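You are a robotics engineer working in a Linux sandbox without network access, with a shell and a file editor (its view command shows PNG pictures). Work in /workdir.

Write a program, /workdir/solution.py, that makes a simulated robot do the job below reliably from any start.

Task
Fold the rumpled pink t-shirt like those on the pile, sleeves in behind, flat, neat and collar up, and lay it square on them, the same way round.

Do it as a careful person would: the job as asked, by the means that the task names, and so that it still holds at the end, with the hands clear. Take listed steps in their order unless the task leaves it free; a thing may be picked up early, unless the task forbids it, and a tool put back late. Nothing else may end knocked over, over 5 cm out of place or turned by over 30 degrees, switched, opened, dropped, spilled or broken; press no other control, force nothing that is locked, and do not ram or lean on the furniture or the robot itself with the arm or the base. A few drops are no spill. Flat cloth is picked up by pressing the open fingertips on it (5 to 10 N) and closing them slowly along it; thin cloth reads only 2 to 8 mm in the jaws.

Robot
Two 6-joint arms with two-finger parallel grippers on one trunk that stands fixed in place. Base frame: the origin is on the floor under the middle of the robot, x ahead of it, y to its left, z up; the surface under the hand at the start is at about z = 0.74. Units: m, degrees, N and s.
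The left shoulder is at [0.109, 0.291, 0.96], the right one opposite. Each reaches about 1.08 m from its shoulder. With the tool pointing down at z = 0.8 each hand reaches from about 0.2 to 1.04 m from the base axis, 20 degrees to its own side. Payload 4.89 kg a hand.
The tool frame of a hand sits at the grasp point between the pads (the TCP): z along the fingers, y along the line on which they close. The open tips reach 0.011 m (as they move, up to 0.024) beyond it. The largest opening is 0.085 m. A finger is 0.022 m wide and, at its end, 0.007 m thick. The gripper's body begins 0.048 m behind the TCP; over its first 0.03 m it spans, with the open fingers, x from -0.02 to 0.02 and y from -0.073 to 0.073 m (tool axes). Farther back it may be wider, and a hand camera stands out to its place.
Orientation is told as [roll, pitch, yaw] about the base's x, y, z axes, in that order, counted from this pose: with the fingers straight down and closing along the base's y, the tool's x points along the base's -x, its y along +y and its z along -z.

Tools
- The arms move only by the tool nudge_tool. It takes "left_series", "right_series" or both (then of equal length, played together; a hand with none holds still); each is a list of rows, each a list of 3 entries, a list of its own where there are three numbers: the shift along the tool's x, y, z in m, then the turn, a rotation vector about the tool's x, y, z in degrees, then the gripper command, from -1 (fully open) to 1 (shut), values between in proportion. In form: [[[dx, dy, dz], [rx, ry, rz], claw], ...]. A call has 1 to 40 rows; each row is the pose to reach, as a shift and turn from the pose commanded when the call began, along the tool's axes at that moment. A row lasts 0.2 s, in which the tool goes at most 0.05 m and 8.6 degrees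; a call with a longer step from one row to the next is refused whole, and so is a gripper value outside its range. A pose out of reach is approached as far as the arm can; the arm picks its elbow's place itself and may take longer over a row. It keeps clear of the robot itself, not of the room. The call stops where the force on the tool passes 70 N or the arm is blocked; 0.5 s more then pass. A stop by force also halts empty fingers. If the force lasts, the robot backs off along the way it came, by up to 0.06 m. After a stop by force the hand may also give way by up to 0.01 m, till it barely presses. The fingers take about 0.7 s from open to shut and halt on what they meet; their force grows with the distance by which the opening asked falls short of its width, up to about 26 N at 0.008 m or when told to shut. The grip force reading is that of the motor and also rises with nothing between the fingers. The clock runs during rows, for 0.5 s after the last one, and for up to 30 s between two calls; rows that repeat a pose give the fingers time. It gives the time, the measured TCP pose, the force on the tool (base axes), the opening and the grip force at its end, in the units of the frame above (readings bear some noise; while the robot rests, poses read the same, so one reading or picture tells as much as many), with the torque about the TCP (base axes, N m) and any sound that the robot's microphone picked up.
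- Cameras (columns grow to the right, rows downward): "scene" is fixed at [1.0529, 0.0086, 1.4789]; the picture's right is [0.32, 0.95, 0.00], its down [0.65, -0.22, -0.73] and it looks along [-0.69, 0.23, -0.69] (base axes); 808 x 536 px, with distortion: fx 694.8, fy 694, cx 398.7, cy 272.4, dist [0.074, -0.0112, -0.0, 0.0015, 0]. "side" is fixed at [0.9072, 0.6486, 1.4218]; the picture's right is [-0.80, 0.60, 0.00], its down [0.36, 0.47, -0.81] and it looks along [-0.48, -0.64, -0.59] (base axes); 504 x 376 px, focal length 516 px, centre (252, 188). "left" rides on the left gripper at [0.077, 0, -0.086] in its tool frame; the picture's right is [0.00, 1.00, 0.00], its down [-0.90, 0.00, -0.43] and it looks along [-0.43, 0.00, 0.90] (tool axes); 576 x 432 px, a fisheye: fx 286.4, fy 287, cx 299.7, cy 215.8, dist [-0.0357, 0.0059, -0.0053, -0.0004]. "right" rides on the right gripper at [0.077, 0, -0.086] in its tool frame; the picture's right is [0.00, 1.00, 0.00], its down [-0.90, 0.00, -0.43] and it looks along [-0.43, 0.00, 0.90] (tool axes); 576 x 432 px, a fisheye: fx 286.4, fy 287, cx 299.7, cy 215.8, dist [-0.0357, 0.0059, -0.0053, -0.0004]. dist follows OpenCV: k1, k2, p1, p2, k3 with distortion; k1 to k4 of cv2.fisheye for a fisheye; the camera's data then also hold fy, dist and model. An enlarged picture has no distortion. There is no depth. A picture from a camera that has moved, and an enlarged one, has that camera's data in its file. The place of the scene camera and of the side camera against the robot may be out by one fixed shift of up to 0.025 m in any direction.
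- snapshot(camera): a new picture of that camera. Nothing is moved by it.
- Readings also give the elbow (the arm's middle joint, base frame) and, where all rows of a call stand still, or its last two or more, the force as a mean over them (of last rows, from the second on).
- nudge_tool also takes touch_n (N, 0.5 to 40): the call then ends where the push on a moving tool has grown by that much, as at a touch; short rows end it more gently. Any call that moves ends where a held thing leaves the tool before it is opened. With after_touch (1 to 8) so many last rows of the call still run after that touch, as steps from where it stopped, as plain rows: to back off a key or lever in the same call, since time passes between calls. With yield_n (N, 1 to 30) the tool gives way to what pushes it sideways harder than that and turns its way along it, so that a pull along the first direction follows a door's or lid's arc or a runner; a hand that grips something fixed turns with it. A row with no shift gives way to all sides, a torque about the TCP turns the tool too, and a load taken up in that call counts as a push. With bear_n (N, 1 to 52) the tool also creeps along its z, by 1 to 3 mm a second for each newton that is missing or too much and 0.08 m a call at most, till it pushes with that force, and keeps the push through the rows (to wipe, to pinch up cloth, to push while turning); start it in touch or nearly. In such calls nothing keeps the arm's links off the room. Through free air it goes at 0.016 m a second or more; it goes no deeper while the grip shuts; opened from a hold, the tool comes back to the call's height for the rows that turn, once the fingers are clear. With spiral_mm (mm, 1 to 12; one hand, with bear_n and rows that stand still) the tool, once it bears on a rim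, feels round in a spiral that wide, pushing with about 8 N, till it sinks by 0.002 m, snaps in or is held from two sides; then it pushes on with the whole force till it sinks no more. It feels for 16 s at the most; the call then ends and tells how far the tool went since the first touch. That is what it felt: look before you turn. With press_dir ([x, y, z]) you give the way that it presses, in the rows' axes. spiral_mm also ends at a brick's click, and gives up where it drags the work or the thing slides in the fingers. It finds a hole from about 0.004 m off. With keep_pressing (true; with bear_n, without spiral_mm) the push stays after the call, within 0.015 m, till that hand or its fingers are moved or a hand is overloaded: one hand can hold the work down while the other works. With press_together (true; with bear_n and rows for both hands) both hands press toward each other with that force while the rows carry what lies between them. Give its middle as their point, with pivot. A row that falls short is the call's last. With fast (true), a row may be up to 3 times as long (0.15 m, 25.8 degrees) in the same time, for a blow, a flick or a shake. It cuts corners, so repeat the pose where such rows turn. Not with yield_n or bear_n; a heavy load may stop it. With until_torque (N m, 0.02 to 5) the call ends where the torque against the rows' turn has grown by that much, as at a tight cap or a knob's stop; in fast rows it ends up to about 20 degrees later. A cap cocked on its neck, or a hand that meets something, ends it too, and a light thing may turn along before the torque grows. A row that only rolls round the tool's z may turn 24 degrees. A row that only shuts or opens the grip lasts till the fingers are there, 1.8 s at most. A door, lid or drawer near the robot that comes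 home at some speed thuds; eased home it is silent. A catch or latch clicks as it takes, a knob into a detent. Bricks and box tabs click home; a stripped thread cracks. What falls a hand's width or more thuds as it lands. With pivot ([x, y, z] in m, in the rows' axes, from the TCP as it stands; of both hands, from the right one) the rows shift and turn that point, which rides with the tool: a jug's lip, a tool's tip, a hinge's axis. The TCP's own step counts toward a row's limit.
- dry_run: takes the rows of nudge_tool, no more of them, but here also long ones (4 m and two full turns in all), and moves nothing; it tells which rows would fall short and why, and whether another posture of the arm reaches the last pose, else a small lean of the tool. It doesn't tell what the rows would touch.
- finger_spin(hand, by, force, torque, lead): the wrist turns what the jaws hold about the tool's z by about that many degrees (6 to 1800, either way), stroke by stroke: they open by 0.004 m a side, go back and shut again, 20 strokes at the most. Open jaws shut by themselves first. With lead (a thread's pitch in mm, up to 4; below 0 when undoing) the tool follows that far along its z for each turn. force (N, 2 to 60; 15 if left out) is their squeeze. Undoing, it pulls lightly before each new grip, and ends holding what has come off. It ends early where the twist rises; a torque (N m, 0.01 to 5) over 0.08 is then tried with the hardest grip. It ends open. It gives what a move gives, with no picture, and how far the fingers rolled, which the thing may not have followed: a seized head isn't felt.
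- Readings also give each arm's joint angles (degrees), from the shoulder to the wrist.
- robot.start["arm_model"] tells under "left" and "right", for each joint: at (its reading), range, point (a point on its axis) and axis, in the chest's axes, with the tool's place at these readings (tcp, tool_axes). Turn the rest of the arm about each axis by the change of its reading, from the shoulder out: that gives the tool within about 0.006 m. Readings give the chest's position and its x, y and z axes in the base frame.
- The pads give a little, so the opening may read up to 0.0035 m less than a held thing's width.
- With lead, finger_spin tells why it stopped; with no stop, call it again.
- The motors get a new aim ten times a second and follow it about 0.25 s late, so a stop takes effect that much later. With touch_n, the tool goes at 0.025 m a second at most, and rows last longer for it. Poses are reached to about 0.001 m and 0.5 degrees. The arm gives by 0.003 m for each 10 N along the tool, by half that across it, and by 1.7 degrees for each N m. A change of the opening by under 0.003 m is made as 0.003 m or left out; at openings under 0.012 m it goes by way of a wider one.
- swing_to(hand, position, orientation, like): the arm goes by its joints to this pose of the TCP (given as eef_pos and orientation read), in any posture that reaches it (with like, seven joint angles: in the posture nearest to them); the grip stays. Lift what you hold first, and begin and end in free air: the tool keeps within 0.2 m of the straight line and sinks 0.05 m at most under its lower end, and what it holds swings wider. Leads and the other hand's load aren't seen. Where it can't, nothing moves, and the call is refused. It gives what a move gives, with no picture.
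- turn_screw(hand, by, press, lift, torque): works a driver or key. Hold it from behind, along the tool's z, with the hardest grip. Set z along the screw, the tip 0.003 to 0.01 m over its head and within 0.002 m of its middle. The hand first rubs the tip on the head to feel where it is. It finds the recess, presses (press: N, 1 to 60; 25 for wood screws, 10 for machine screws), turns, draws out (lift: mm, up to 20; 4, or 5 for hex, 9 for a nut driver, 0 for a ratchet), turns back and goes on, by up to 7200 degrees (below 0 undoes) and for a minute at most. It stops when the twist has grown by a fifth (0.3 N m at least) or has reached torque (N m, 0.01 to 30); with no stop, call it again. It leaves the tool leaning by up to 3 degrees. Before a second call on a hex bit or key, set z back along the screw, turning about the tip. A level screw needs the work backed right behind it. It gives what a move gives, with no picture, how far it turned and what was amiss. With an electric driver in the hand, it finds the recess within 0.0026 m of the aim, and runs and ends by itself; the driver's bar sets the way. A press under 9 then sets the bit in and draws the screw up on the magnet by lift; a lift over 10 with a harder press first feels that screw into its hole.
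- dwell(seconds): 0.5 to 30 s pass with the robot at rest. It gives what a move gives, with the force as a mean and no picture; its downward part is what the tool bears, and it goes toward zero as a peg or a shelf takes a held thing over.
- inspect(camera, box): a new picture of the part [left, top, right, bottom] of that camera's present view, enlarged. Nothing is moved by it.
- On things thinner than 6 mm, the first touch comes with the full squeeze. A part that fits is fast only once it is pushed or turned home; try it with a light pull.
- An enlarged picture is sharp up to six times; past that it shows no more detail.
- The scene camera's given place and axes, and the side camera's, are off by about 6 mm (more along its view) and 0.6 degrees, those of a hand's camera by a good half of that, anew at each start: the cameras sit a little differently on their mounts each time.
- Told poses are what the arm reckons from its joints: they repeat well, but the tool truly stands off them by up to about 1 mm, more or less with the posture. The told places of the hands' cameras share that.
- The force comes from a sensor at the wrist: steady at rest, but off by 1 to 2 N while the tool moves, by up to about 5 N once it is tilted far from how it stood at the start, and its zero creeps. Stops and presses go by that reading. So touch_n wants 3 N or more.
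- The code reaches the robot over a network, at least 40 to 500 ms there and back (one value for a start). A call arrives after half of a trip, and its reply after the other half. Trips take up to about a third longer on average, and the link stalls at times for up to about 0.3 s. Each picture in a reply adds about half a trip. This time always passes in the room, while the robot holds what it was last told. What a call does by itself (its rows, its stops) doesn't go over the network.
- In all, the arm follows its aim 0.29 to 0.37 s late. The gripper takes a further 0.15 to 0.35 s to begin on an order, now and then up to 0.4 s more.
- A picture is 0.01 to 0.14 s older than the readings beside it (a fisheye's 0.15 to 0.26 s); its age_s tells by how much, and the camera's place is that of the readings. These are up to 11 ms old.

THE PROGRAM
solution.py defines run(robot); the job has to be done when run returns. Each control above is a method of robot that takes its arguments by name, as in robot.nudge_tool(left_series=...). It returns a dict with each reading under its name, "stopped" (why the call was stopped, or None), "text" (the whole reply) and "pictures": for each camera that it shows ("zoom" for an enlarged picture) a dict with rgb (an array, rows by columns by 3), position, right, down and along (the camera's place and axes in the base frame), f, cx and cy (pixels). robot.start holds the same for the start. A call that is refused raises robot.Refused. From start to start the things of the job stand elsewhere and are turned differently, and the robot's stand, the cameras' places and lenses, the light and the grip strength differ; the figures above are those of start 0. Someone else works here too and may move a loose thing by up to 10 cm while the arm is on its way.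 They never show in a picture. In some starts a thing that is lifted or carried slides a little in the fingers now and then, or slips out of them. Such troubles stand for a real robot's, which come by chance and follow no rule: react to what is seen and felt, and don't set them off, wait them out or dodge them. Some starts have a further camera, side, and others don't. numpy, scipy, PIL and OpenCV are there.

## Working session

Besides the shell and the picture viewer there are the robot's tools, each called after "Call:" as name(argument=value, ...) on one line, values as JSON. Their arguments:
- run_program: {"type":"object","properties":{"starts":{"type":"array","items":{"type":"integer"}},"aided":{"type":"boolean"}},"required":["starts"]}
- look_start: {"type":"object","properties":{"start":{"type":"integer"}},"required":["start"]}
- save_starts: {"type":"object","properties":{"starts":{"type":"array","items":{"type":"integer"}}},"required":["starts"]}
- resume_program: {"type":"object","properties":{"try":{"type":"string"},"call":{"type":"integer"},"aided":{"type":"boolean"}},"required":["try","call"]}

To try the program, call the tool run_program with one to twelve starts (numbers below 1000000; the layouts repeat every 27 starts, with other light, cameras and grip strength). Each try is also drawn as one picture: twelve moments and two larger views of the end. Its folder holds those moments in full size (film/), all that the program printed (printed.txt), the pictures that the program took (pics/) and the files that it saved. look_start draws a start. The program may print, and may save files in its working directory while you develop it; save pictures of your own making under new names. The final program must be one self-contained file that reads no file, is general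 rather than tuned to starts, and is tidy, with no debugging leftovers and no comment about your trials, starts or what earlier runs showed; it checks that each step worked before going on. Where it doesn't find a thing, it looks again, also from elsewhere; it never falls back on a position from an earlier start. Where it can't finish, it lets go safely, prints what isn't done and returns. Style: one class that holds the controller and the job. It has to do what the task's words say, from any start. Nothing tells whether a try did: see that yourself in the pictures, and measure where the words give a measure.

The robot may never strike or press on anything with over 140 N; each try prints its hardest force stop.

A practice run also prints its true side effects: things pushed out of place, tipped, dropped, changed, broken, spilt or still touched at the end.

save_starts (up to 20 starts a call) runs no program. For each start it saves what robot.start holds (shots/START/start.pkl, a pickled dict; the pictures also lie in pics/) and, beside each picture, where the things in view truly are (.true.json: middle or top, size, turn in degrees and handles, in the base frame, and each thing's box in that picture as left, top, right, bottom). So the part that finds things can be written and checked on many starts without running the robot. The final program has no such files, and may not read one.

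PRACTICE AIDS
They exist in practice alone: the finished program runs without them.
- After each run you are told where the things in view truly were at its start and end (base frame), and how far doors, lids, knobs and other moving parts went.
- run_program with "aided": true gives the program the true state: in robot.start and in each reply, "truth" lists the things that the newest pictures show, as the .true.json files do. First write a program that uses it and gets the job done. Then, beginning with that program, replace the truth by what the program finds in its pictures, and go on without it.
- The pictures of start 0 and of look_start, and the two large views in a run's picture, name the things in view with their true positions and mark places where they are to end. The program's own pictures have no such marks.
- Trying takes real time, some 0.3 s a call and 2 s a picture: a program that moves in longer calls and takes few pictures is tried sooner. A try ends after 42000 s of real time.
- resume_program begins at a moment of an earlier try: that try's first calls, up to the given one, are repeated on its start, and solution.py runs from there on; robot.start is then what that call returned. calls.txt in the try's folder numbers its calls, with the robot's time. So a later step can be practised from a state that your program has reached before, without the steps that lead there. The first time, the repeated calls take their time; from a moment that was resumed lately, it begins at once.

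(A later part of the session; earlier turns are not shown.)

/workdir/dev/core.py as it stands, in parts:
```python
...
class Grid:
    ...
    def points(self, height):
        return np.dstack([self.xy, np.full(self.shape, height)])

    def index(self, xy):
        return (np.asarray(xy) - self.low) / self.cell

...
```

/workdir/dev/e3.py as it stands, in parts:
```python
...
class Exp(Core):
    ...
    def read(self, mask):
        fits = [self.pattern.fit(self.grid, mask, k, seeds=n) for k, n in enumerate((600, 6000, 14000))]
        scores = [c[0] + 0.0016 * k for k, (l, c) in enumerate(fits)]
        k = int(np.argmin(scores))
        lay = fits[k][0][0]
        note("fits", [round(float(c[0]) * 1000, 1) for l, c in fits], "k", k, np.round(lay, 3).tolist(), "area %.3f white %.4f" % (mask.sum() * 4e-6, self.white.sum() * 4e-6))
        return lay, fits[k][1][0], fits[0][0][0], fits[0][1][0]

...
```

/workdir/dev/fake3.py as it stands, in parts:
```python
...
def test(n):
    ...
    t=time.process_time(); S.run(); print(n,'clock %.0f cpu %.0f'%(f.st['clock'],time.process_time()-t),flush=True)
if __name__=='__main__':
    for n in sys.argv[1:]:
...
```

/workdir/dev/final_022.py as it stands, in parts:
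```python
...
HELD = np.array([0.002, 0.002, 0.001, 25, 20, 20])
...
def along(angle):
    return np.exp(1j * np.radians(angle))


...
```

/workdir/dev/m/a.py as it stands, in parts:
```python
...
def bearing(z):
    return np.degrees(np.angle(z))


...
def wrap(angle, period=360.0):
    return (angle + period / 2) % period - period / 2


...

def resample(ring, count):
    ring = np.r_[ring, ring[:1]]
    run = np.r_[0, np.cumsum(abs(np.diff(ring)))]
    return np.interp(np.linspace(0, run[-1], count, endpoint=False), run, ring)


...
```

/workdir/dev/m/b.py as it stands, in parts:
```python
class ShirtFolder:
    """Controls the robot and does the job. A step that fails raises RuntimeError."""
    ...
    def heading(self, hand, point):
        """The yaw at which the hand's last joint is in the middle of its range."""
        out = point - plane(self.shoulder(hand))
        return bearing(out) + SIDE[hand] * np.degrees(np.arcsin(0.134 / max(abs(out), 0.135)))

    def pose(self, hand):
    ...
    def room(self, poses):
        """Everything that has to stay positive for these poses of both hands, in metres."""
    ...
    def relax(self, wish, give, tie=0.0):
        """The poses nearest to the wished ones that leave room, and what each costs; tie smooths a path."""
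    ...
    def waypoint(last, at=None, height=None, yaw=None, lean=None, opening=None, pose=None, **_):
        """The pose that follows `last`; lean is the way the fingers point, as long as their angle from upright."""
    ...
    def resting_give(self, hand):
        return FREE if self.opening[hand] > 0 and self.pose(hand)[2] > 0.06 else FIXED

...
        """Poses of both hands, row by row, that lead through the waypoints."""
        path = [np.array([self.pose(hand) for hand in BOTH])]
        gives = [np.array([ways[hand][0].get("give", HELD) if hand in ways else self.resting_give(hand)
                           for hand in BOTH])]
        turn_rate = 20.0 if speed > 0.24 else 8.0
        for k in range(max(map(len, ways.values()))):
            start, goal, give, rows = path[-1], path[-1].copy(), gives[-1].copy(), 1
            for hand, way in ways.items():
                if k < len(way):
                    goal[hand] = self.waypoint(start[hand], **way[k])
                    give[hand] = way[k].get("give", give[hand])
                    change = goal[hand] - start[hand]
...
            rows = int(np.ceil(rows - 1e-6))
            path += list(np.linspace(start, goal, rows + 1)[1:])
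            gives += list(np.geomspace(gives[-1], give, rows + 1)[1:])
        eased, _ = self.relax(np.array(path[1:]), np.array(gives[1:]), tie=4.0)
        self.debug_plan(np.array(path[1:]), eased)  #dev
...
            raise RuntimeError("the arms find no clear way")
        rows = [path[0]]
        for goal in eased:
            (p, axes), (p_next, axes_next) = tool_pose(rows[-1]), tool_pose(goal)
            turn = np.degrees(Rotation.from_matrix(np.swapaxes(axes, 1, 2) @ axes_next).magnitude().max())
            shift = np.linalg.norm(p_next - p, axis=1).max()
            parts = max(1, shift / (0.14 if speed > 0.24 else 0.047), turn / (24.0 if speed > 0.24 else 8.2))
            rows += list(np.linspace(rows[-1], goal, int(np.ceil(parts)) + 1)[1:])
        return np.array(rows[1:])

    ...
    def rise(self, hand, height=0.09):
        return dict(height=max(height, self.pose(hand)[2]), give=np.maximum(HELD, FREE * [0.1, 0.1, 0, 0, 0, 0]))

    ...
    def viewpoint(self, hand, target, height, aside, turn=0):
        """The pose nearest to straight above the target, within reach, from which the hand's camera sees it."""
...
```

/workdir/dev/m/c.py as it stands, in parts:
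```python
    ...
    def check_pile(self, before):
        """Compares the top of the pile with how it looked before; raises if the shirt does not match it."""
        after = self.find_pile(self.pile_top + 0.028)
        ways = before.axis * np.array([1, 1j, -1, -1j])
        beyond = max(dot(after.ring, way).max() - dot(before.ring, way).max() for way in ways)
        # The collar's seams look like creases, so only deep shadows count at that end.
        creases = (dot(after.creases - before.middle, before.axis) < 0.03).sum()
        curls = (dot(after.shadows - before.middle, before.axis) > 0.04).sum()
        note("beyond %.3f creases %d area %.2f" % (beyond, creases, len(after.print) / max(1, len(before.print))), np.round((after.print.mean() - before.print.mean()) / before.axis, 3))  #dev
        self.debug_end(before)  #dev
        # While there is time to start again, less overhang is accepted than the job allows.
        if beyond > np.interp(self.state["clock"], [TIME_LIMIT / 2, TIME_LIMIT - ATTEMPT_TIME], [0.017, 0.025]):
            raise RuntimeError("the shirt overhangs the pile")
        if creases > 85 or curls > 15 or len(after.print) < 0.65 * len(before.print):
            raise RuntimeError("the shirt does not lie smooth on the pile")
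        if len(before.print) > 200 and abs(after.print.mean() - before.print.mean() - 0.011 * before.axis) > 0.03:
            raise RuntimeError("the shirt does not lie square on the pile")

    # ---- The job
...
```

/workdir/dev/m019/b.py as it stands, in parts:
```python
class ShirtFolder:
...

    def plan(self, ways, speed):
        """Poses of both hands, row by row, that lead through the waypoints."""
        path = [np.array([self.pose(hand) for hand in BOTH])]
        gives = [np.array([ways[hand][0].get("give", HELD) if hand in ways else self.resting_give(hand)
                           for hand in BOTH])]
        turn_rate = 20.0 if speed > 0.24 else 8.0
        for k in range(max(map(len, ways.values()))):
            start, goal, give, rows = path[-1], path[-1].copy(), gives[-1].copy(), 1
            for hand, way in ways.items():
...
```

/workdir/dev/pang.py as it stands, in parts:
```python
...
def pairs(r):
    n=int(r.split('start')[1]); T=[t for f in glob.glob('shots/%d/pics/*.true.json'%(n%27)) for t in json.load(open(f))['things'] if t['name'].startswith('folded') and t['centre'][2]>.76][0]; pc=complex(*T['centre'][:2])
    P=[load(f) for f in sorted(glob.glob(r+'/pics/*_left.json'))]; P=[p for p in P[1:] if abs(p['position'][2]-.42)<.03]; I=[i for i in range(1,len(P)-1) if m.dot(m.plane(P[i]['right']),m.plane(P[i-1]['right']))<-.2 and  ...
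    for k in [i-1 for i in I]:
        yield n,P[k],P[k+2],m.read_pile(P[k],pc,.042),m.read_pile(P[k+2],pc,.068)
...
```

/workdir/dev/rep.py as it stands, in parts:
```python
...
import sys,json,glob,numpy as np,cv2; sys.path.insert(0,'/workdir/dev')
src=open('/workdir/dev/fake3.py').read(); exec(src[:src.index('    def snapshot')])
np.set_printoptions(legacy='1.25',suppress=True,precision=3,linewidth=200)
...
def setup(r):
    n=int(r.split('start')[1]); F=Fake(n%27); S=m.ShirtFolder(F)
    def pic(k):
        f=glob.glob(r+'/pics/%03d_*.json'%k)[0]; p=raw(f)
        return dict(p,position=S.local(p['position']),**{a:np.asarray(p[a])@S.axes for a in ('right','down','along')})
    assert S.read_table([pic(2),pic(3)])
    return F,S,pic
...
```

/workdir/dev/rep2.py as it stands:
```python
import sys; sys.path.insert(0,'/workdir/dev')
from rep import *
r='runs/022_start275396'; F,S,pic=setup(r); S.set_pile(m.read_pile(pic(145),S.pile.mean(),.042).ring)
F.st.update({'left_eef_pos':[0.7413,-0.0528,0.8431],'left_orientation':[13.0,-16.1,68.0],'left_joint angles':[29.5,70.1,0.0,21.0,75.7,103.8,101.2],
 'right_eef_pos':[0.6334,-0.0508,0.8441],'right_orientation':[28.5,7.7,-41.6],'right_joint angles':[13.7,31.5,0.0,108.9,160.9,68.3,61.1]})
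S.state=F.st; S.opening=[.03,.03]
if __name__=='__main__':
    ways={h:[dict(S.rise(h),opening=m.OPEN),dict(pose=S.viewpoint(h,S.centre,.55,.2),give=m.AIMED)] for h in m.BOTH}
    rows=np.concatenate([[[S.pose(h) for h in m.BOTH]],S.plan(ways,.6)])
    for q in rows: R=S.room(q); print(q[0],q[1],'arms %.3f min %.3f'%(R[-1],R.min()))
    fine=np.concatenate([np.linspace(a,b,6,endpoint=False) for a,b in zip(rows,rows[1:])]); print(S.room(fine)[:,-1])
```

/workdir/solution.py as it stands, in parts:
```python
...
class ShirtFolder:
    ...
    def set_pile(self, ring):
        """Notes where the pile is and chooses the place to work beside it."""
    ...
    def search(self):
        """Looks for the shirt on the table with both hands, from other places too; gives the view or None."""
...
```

```bash
cd /workdir && python3 - <<'E'
import re
s=open('dev/m/b.py').read()
old=s[s.index('    def plan(self, ways, speed):'):s.index('        rows = [path[0]]\n')]
new='''    def plan(self, ways, speed, finer=1):
        """Poses of both hands, row by row, that lead through the waypoints."""
        path = [np.array([self.pose(hand) for hand in BOTH])]
        gives = [np.array([ways[hand][0].get("give", HELD) if hand in ways else self.resting_give(hand)
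                           for hand in BOTH])]
        turn_rate = 20.0 if speed > 0.24 else 8.0
        for k in range(max(map(len, ways.values()))):
            start, goal, give, rows = path[-1], path[-1].copy(), gives[-1].copy(), 1
            for hand, way in ways.items():
                if k < len(way):
                    goal[hand] = self.waypoint(start[hand], **way[k])
                    give[hand] = way[k].get("give", give[hand])
                    change = goal[hand] - start[hand]
                    rows = max(rows, way[k].get("rows", 1), finer * np.linalg.norm(change[:3]) / (0.2 * speed),
                               finer * np.linalg.norm(change[3:6]) / turn_rate)
            rows = int(np.ceil(rows - 1e-6))
            path += list(np.linspace(start, goal, rows + 1)[1:])
            gives += list(np.geomspace(gives[-1], give, rows + 1)[1:])
        eased, _ = self.relax(np.array(path[1:]), np.array(gives[1:]), tie=4.0)
        self.debug_plan(np.array(path[1:]), eased)  #dev
        tightest = min(-0.008, self.room(path[0]).min() - 0.002)
        # The arms have to keep clear of each other between the rows too; shorter rows follow a bend more closely.
        apart = self.room(np.linspace(np.concatenate([path[:1], eased[:-1]]), eased, 6)[1:])[..., -1].min()
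        if apart < min(-0.002, self.room(eased)[:, -1].min() - 0.003) and finer == 1:
            return self.plan(ways, speed, 3)
        if min(apart, self.room(eased).min()) < tightest:
            raise RuntimeError("the arms find no clear way")
'''
open('dev/m/b.py','w').write(s.replace(old,new))
E
./mk.sh final && python3 dev/rep2.py
cat > dev/mc.py <<'E'
"""The look-round move from random states with the hands close together."""
import sys,time; sys.path.insert(0,'/workdir/dev')
from rep import *
import importlib.util
sp=importlib.util.spec_from_file_location('old','/workdir/dev/final_022.py'); old=importlib.util.module_from_spec(sp); sp.loader.exec_module(old)
rng=np.random.default_rng(int(sys.argv[1])); res=[]
def gap(S,rows):
    rows=np.concatenate([[[S.pose(h) for h in m.BOTH]],rows]); return S.room(np.linspace(rows[:-1],rows[1:],9))[...,-1].min()
for r in ('runs/022_start275396','runs/022_start353028','runs/022_start114875'):
    F,S,pic=setup(r); k=0
    while k<int(sys.argv[2]):
        c=complex(S.near+rng.uniform(.05,.35),rng.uniform(.08,S.span-.1)); d=m.along(rng.uniform(-20,200))*rng.uniform(.045,.11)
        Q=np.array([[(c+s*d).real,(c+s*d).imag,.073,S.heading(h,c)+rng.uniform(-120,120),*rng.uniform(-22,22,2),.03] for h,s in enumerate(m.SIDE)])
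        R=S.room(Q)
        if R.min()<.003 or R[-1]>.04: continue
        k+=1; S.pose=lambda h:Q[h].copy(); S.opening=[.03,.03]
        ways={h:[dict(S.rise(h),opening=m.OPEN),dict(pose=S.viewpoint(h,S.centre,.55,.2),give=m.AIMED)] for h in m.BOTH}
        out=[]
        for f in (old.ShirtFolder.plan,m.ShirtFolder.plan):
            t=time.process_time()
            try: rows=f(S,ways,.6); out+=[gap(S,rows),len(rows)]
            except RuntimeError: out+=[np.nan,0]
        res.append(out)
        if not out[0]>-.003 or not out[2]>-.003: print(np.round(out,3),'%.1fs'%(time.process_time()-t),np.round(Q[:,[0,1,3]].ravel(),2),flush=True)
res=np.array(res)
for i,nm in ((0,'old'),(2,'new')): print(nm,len(res),'refused',np.isnan(res[:,i]).sum(),'<-.003',(res[:,i]<-.003).sum(),'<-.008',(res[:,i]<-.008).sum())
E
OMP_NUM_THREADS=1 timeout 500 python3 dev/mc.py 0 60
```

```text
[ 0.247  0.135  0.073 71.663 16.501 12.482  0.03 ] [  0.147   0.139   0.072 -45.761  -8.746  28.22    0.03 ] arms 0.011 min 0.009
[ 0.247  0.135  0.09  72.86  12.085 13.406  0.085] [  0.146   0.14    0.09  -38.674  -5.539  33.389   0.085] arms 0.007 min 0.007
[ 0.248  0.16   0.117 65.952  7.156 16.687  0.085] [  0.151   0.133   0.118 -34.456  -3.631  33.549   0.085] arms 0.007 min 0.007
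[ 0.249  0.185  0.145 63.119  6.183 15.6    0.085] [  0.156   0.127   0.146 -33.285  -3.638  30.061   0.085] arms 0.014 min 0.014
[ 0.249  0.21   0.172 60.335  3.684 15.572  0.085] [  0.162   0.12    0.174 -30.585  -2.748  28.123   0.085] arms 0.009 min 0.009
[ 0.25   0.235  0.2   55.438  0.987 14.507  0.085] [  0.166   0.114   0.202 -27.322  -2.268  26.789   0.085] arms 0.007 min 0.007
[ 0.25   0.26   0.227 45.365  3.562 10.715  0.085] [  0.173   0.108   0.23  -24.097  -3.337  21.632   0.085] arms 0.010 min 0.010
[ 0.249  0.284  0.255 37.235  4.434  8.384  0.085] [  0.178   0.102   0.258 -20.416  -3.553  17.534   0.085] arms 0.042 min 0.042
[ 0.249  0.309  0.282 30.029  4.155  6.673  0.085] [  0.184   0.096   0.286 -16.526  -3.337  14.307   0.085] arms 0.079 min 0.062
[ 0.249  0.333  0.31  23.321  3.269  5.302  0.085] [  0.19    0.09    0.314 -12.522  -2.893  11.559   0.085] arms 0.114 min 0.063
[ 0.249  0.358  0.337 16.881  2.064  4.117  0.085] [ 0.195  0.083  0.341 -8.458 -2.33   9.072  0.085] arms 0.139 min 0.064
[ 0.25   0.383  0.365 10.587  0.69   3.035  0.085] [ 0.201  0.077  0.369 -4.36  -1.703  6.73   0.085] arms 0.165 min 0.064
[ 0.25   0.407  0.392  4.371 -0.774  2.009  0.085] [ 0.207  0.071  0.397 -0.245 -1.043  4.467  0.085] arms 0.193 min 0.065
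[ 0.25   0.432  0.42  -1.802 -2.286  1.015  0.085] [ 0.212  0.065  0.425  3.88  -0.365  2.248  0.085] arms 0.220 min 0.057
[ 0.25   0.457  0.447 -7.951 -3.823  0.04   0.085] [0.217 0.059 0.453 8.011 0.323 0.056 0.085] arms 0.249 min 0.038
[0.011 0.011 0.011 0.011 0.011 0.01  0.007 0.005 0.003 0.003 0.003 0.005 0.007 0.007 0.008 0.009 0.01  0.012 0.014 0.017 0.018 0.016 0.013 0.011 0.009 0.007 0.005 0.005 0.005 0.005 0.007 0.005 0.003
 0.004 0.005 0.007 0.01  0.015 0.02  0.025 0.03  0.036 0.042 0.048 0.054 0.06  0.067 0.073 0.079 0.086 0.092 0.098 0.105 0.11  0.114 0.119 0.123 0.127 0.131 0.135 0.139 0.143 0.147 0.152 0.156 0.161
 0.165 0.17  0.174 0.179 0.184 0.188 0.193 0.197 0.202 0.206 0.211 0.216 0.22  0.225 0.23  0.235 0.24  0.244]
[-0.012  6.     0.003 15.   ] 0.2s [  0.11   0.08 -85.93   0.23   0.09 -18.45]
[-0.008  6.     0.007 16.   ] 0.2s [  0.19   0.47  88.39   0.1    0.36 -53.66]
[-0.005  7.     0.006 17.   ] 0.2s [  0.24   0.32  -2.2    0.32   0.26 -88.24]
[-0.015  6.     0.006 14.   ] 0.2s [  0.16   0.27 -89.67   0.37   0.28  72.95]
[-0.02   6.    -0.001 15.   ] 0.2s [ 0.19  0.33 10.17  0.01  0.38 72.87]
old 180 refused 0 <-.003 5 <-.008 3
new 180 refused 0 <-.003 0 <-.008 0
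```

```bash
cd /workdir && python3 dev/fin3.py runs/018_start275276 runs/022_start353028 runs/018_start912441 runs/019_start475834 runs/022_start240397 runs/022_start638613 runs/020_start326705 runs/022_start114875
```

```text
275276 beyond far/left/near/right [-8, 7, 13, 5] print shift (-8-12j)
353028 beyond far/left/near/right [7, 12, 17, -3] print shift (5-1j)
912441 beyond far/left/near/right [-3, 19, 12, 2] print shift (2+4j)
912441 beyond far/left/near/right [-3, -4, 15, 11] print shift (4-11j)
475834 beyond far/left/near/right [-2, 8, 0, -2] print shift (3-5j)
240397 beyond far/left/near/right [12, 5, -1, -5] print shift (11+9j)
638613 beyond far/left/near/right [22, 4, -3, 3] print shift (22+4j)
638613 beyond far/left/near/right [15, 1, 5, 2] print shift (20+8j)
326705 beyond far/left/near/right [10, 0, 4, 6] print shift (17-19j)
114875 beyond far/left/near/right [12, 4, -4, -4] print shift (10+1j)
```

View /workdir/pics/a.png

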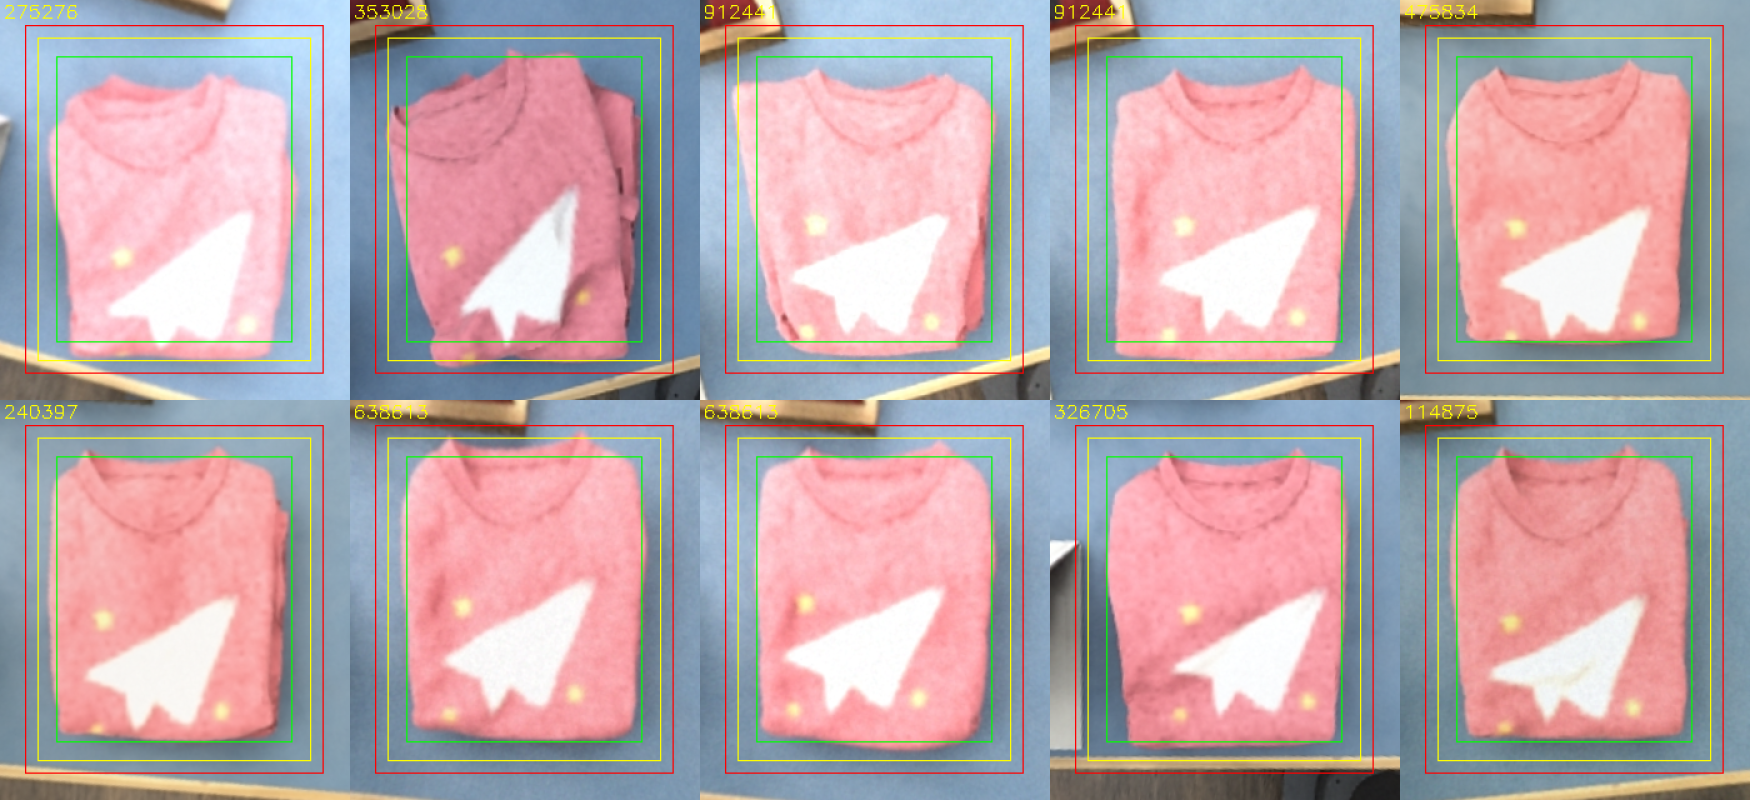

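```bash
cd /workdir && python3 - <<'E'
s=open('dev/m/a.py').read()
s=s.replace('''def resample(ring, count):''','''def slant(points):
    """The direction in which points lie drawn out, and how strongly they do, from 0 to 1."""
    squares = (points - points.mean()) ** 2
    return bearing(squares.sum()) / 2, abs(squares.sum()) / abs(squares).sum()


def resample(ring, count):''',1)
open('dev/m/a.py','w').write(s)
s=open('dev/m/c.py').read()
old='''        if len(before.print) > 200 and abs(after.print.mean() - before.print.mean() - 0.011 * before.axis) > 0.03:
            raise RuntimeError("the shirt does not lie square on the pile")
'''
new='''        if len(before.print) > 200:
            shift = abs(after.print.mean() - before.print.mean() - 0.011 * before.axis)
            (angle, strength), (new_angle, _) = slant(before.print), slant(after.print)
            if shift > 0.03 or (strength > 0.25 and abs(wrap(new_angle - angle, 180)) > 9):
                raise RuntimeError("the shirt does not lie square on the pile")
'''
assert old in s
open('dev/m/c.py','w').write(s.replace(old,new))
E
./mk.sh final && diff dev/final_022.py solution.py; awk 'length>120' solution.py | wc -l
cat > dev/chk.py <<'E'
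"""check_pile on recorded pictures."""
import sys; sys.path.insert(0,'/workdir/dev')
from pang import *
import importlib.util
sp=importlib.util.spec_from_file_location('sol','/workdir/solution.py'); s=importlib.util.module_from_spec(sp); sp.loader.exec_module(s)
for r in sys.argv[1:]:
    for n,p,q,b,a in pairs(r):
        S=s.ShirtFolder.__new__(s.ShirtFolder); S.pile_top=.04; S.state={'clock':300}; S.find_pile=lambda top:a
        try: S.check_pile(b)
        except RuntimeError as e: print(r,e)
E
python3 dev/chk.py runs/018_* runs/019_* runs/020_* runs/022_* 2>&1 | tail -20
```

```text
83a84,89
> def slant(points):
>     """The direction in which points lie drawn out, and how strongly they do, from 0 to 1."""
>     squares = (points - points.mean()) ** 2
>     return bearing(squares.sum()) / 2, abs(squares.sum()) / abs(squares).sum()
> 
> 
536c542
<     def plan(self, ways, speed):
---
>     def plan(self, ways, speed, finer=1):
549,550c555,556
<                     rows = max(rows, way[k].get("rows", 1), np.linalg.norm(change[:3]) / (0.2 * speed),
<                                np.linalg.norm(change[3:6]) / turn_rate)
---
>                     rows = max(rows, way[k].get("rows", 1), finer * np.linalg.norm(change[:3]) / (0.2 * speed),
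>                                finer * np.linalg.norm(change[3:6]) / turn_rate)
555c561,566
<         if self.room(eased).min() < min(-0.008, self.room(path[0]).min() - 0.002):
---
>         tightest = min(-0.008, self.room(path[0]).min() - 0.002)
>         # The arms have to keep clear of each other between the rows too; shorter rows follow a bend more closely.
>         apart = self.room(np.linspace(np.concatenate([path[:1], eased[:-1]]), eased, 6)[1:])[..., -1].min()
>         if apart < min(-0.002, self.room(eased)[:, -1].min() - 0.003) and finer == 1:
>             return self.plan(ways, speed, 3)
>         if min(apart, self.room(eased).min()) < tightest:
1234,1235c1245,1249
<         if len(before.print) > 200 and abs(after.print.mean() - before.print.mean() - 0.011 * before.axis) > 0.03:
<             raise RuntimeError("the shirt does not lie square on the pile")
---
>         if len(before.print) > 200:
>             shift = abs(after.print.mean() - before.print.mean() - 0.011 * before.axis)
>             (angle, strength), (new_angle, _) = slant(before.print), slant(after.print)
>             if shift > 0.03 or (strength > 0.25 and abs(wrap(new_angle - angle, 180)) > 9):
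>                 raise RuntimeError("the shirt does not lie square on the pile")
0
runs/018_start275276 the shirt does not lie square on the pile
runs/018_start294046 the shirt does not lie smooth on the pile
runs/018_start684266 the shirt overhangs the pile
runs/018_start912441 the shirt overhangs the pile
runs/019_start236181 the shirt overhangs the pile
runs/019_start522577 the shirt overhangs the pile
runs/019_start684729 the shirt overhangs the pile
runs/020_start159721 the shirt overhangs the pile
runs/020_start206607 the shirt does not lie smooth on the pile
runs/022_start275396 the shirt overhangs the pile
runs/022_start353028 the shirt does not lie square on the pile
runs/022_start638613 the shirt overhangs the pile
```

```bash
cd /workdir && cat > dev/fake4.py <<'E'
import sys; sys.path.insert(0,'/workdir/dev')
src=open('/workdir/dev/fake3.py').read(); exec(src[:src.index("if __name__")])
import traceback
P=m.ShirtFolder.plan
def plan(self,ways,speed,finer=1):
    if finer>1: print('   finer in',[f.name for f in traceback.extract_stack()[-6:-2]])
    return P(self,ways,speed,finer)
m.ShirtFolder.plan=plan
for n in sys.argv[1:]:
    try: test(int(n))
    except Exception: print(n,traceback.format_exc()[-900:])
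E
(OMP_NUM_THREADS=1 timeout 560 python3 dev/fake4.py 0 1 2 3 4 6 9 > /tmp/f1.txt 2>&1 &) ; OMP_NUM_THREADS=1 timeout 560 python3 dev/fake4.py 13 14 16 22 25 23 > /tmp/f2.txt 2>&1; sleep 20; cat /tmp/f1.txt /tmp/f2.txt
```

```text
The shirt lies folded on the pile.
0 clock 215 cpu 8
The shirt lies folded on the pile.
1 clock 215 cpu 9
The shirt lies folded on the pile.
2 clock 218 cpu 9
The shirt lies folded on the pile.
3 clock 215 cpu 7
The shirt lies folded on the pile.
4 clock 218 cpu 10
The shirt lies folded on the pile.
6 clock 214 cpu 8
The shirt lies folded on the pile.
9 clock 214 cpu 7
The shirt lies folded on the pile.
13 clock 217 cpu 9
The shirt lies folded on the pile.
14 clock 218 cpu 10
The shirt lies folded on the pile.
16 clock 216 cpu 7
The shirt lies folded on the pile.
22 clock 215 cpu 7
The shirt lies folded on the pile.
25 clock 215 cpu 7
The shirt lies folded on the pile.
23 clock 217 cpu 10
```

```bash
cd /workdir && cp solution.py dev/final_027.py && python3 - <<'E'
import sys; sys.path.insert(0,'/workdir/dev')
from rep2 import *
t='''

def run(robot):
    S=ShirtFolder(robot)
    S.origin=np.array(%r); S.axes=np.array(%r); S.set_pile(np.array(%r)); S.opening=[.03,.03]
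    print([S.pose(h) for h in BOTH])
    nt=robot.nudge_tool
    class R:
        Refused=robot.Refused
        snapshot=staticmethod(robot.snapshot)
        @staticmethod
        def nudge_tool(**k):
            r=nt(**k); print(len(k['left_series']),'rows',r['stopped'],r['left_force'],r['right_force']); return r
    S.robot=R
    print(S.search().area)
'''%(S.origin.tolist(),S.axes.tolist(),S.pile.tolist())
open('/workdir/solution.py','w').write(open('/workdir/dev/final_027.py').read()+t)
E
tail -c 600 solution.py; head -c 600 runs/024_start275396/calls.txt; echo; head -c 300 runs/025_start275396/calls.txt; echo; head -c 300 runs/026_start275396/calls.txt; cat runs/02[456]_start275396/printed.txt | grep -i "left_eef_pos\|clock"
```

```text
26221j), (0.24985185265541077+0.6151852011680603j), (0.2518518567085266+0.6171851754188538j), (0.267851859331131+0.6491851806640625j), (0.2698518633842468+0.6551851630210876j), (0.27185186743736267+0.7491852045059204j)])); S.opening=[.03,.03]
    print([S.pose(h) for h in BOTH])
    nt=robot.nudge_tool
    class R:
        Refused=robot.Refused
        snapshot=staticmethod(robot.snapshot)
        @staticmethod
        def nudge_tool(**k):
            r=nt(**k); print(len(k['left_series']),'rows',r['stopped'],r['left_force'],r['right_force']); return r
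    S.robot=R
    print(S.search().area)
1 1.8 s nudge_tool
2 2.3 s snapshot
3 2.9 s snapshot
4 5.7 s nudge_tool
5 8.5 s nudge_tool
6 10.1 s nudge_tool
7 11.7 s nudge_tool
8 14.6 s nudge_tool
9 17.5 s nudge_tool
10 19.2 s nudge_tool
11 20.7 s nudge_tool
12 22.1 s nudge_tool
13 22.5 s snapshot
14 23.1 s snapshot
15 25.9 s nudge_tool
16 30.0 s nudge_tool
17 35.8 s nudge_tool
18 36.3 s snapshot
19 39.7 s nudge_tool
20 43.0 s nudge_tool
21 48.8 s nudge_tool
22 49.2 s snapshot
23 51.9 s nudge_tool
24 55.7 s nudge_tool
25 59.2 s nudge_tool
26 63.4 s nudge_tool
27 67.7 s nudge_tool
28 70.5 s nudge_tool
29 73.4 s nudge_tool
30 73.8 s snapsho
1 1.8 s nudge_tool
2 2.3 s snapshot
3 2.9 s snapshot
4 5.7 s nudge_tool
5 8.5 s nudge_tool
6 10.1 s nudge_tool
7 11.7 s nudge_tool
8 14.6 s nudge_tool
9 17.5 s nudge_tool
10 19.2 s nudge_tool
11 20.7 s nudge_tool
12 22.1 s nudge_tool
13 22.5 s snapshot
14 23.1 s snapshot
15 25.9 s nudge_tool
16 30.0
1 1.8 s nudge_tool
2 2.3 s snapshot
3 2.9 s snapshot
4 5.7 s nudge_tool
5 8.5 s nudge_tool
6 10.1 s nudge_tool
7 11.7 s nudge_tool
8 14.6 s nudge_tool
9 17.5 s nudge_tool
10 19.2 s nudge_tool
11 20.7 s nudge_tool
12 22.1 s nudge_tool
13 22.5 s snapshot
14 23.1 s snapshot
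15 25.9 s nudge_tool
16 30.0clock: 425.7
left_eef_pos: [0.7408, -0.0233, 0.7722]
clock: 427.7
left_eef_pos: [0.7413, -0.0528, 0.8431]
clock: 429.5
left_eef_pos: [0.7438, 0.0728, 0.9751]
```

Call:
resume_program(try="022_start275396", call=170)

```text
start 275396: the program ran to its end; ended at 434 s after 3 calls; force stops 0; side effects: none; picture: runs/027_start275396/film.png
truly, at the start (base frame, m): pink t-shirt middle [0.652, 0.118, 0.77], its own corners (two of the hem, then the upper outer ends) [[0.624, 0.142, 0.741], [0.654, 0.192, 0.742], [0.623, 0.164, 0.763], [0.684, 0.105, 0.741]], the middle of its top edge [0.706, 0.165, 0.743], 21% lying open; folded pink t-shirt middle [0.66, 0.525, 0.771], turned -91.0 degrees; folded pink t-shirt middle [0.659, 0.515, 0.75], turned -94.0 degrees; star pane middle [0.847, 0.547, 0.798], turned 90.0 degrees
truly, at the end (base frame, m): pink t-shirt middle [0.703, 0.166, 0.751], its own corners (two of the hem, then the upper outer ends) [[0.667, -0.082, 0.746], [0.776, 0.064, 0.764], [0.728, 0.333, 0.775], [0.581, 0.241, 0.741]], the middle of its top edge [0.735, 0.356, 0.742], 46% lying open
[array([2.46764830e-01, 1.35106638e-01, 7.31864780e-02, 7.16632556e+01,
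       1.65007356e+01, 1.24817296e+01, 3.00000000e-02]), array([ 1.46802057e-01,  1.39472856e-01,  7.16562900e-02, -4.57608557e+01,
       -8.74633244e+00,  2.82198664e+01,  3.00000000e-02])]
14 rows None [-0.7, -0.4, -0.4] [0.4, 0.3, -0.1]
0.06899999999999999
```

```bash
cd /workdir && cp dev/final_027.py solution.py && cmp solution.py dev/final_027.py && tail -4 solution.py && python3 - <<'E'
import glob,random,collections
used=set(range(29))|{54}|{int(r.split('start')[1]) for r in glob.glob('runs/*_start*')}
c=collections.Counter(int(r.split('start')[1])%27 for r in glob.glob('runs/0[12][0-9]_start*') if r[5:8] in('019','020','022'))
print(sorted(c.items()))
random.seed(28)
rest=sorted((l for l in range(27) if l not in(3,16,23)),key=lambda l:(c[l],random.random()))[:9]
L=[3,16,23]+rest; random.shuffle(L); out=[]
for l in L:
    while True:
        n=random.randrange(1000,37000)*27+l
        if n not in used and n<1000000: out.append(n); break
print(L,out)
E
```

```text
def run(robot):
    ShirtFolder(robot).run()
[(0, 1), (1, 1), (2, 1), (3, 2), (4, 1), (5, 2), (6, 2), (7, 1), (8, 1), (9, 2), (10, 2), (11, 1), (12, 1), (13, 1), (14, 1), (15, 1), (16, 3), (17, 2), (18, 2), (19, 1), (20, 1), (21, 1), (22, 1), (23, 1), (24, 1), (25, 1), (26, 1)]
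[4, 16, 15, 20, 0, 11, 3, 8, 23, 1, 12, 13] [246082, 765304, 323448, 384635, 678348, 149483, 84702, 786680, 890807, 688150, 309243, 695020]
```

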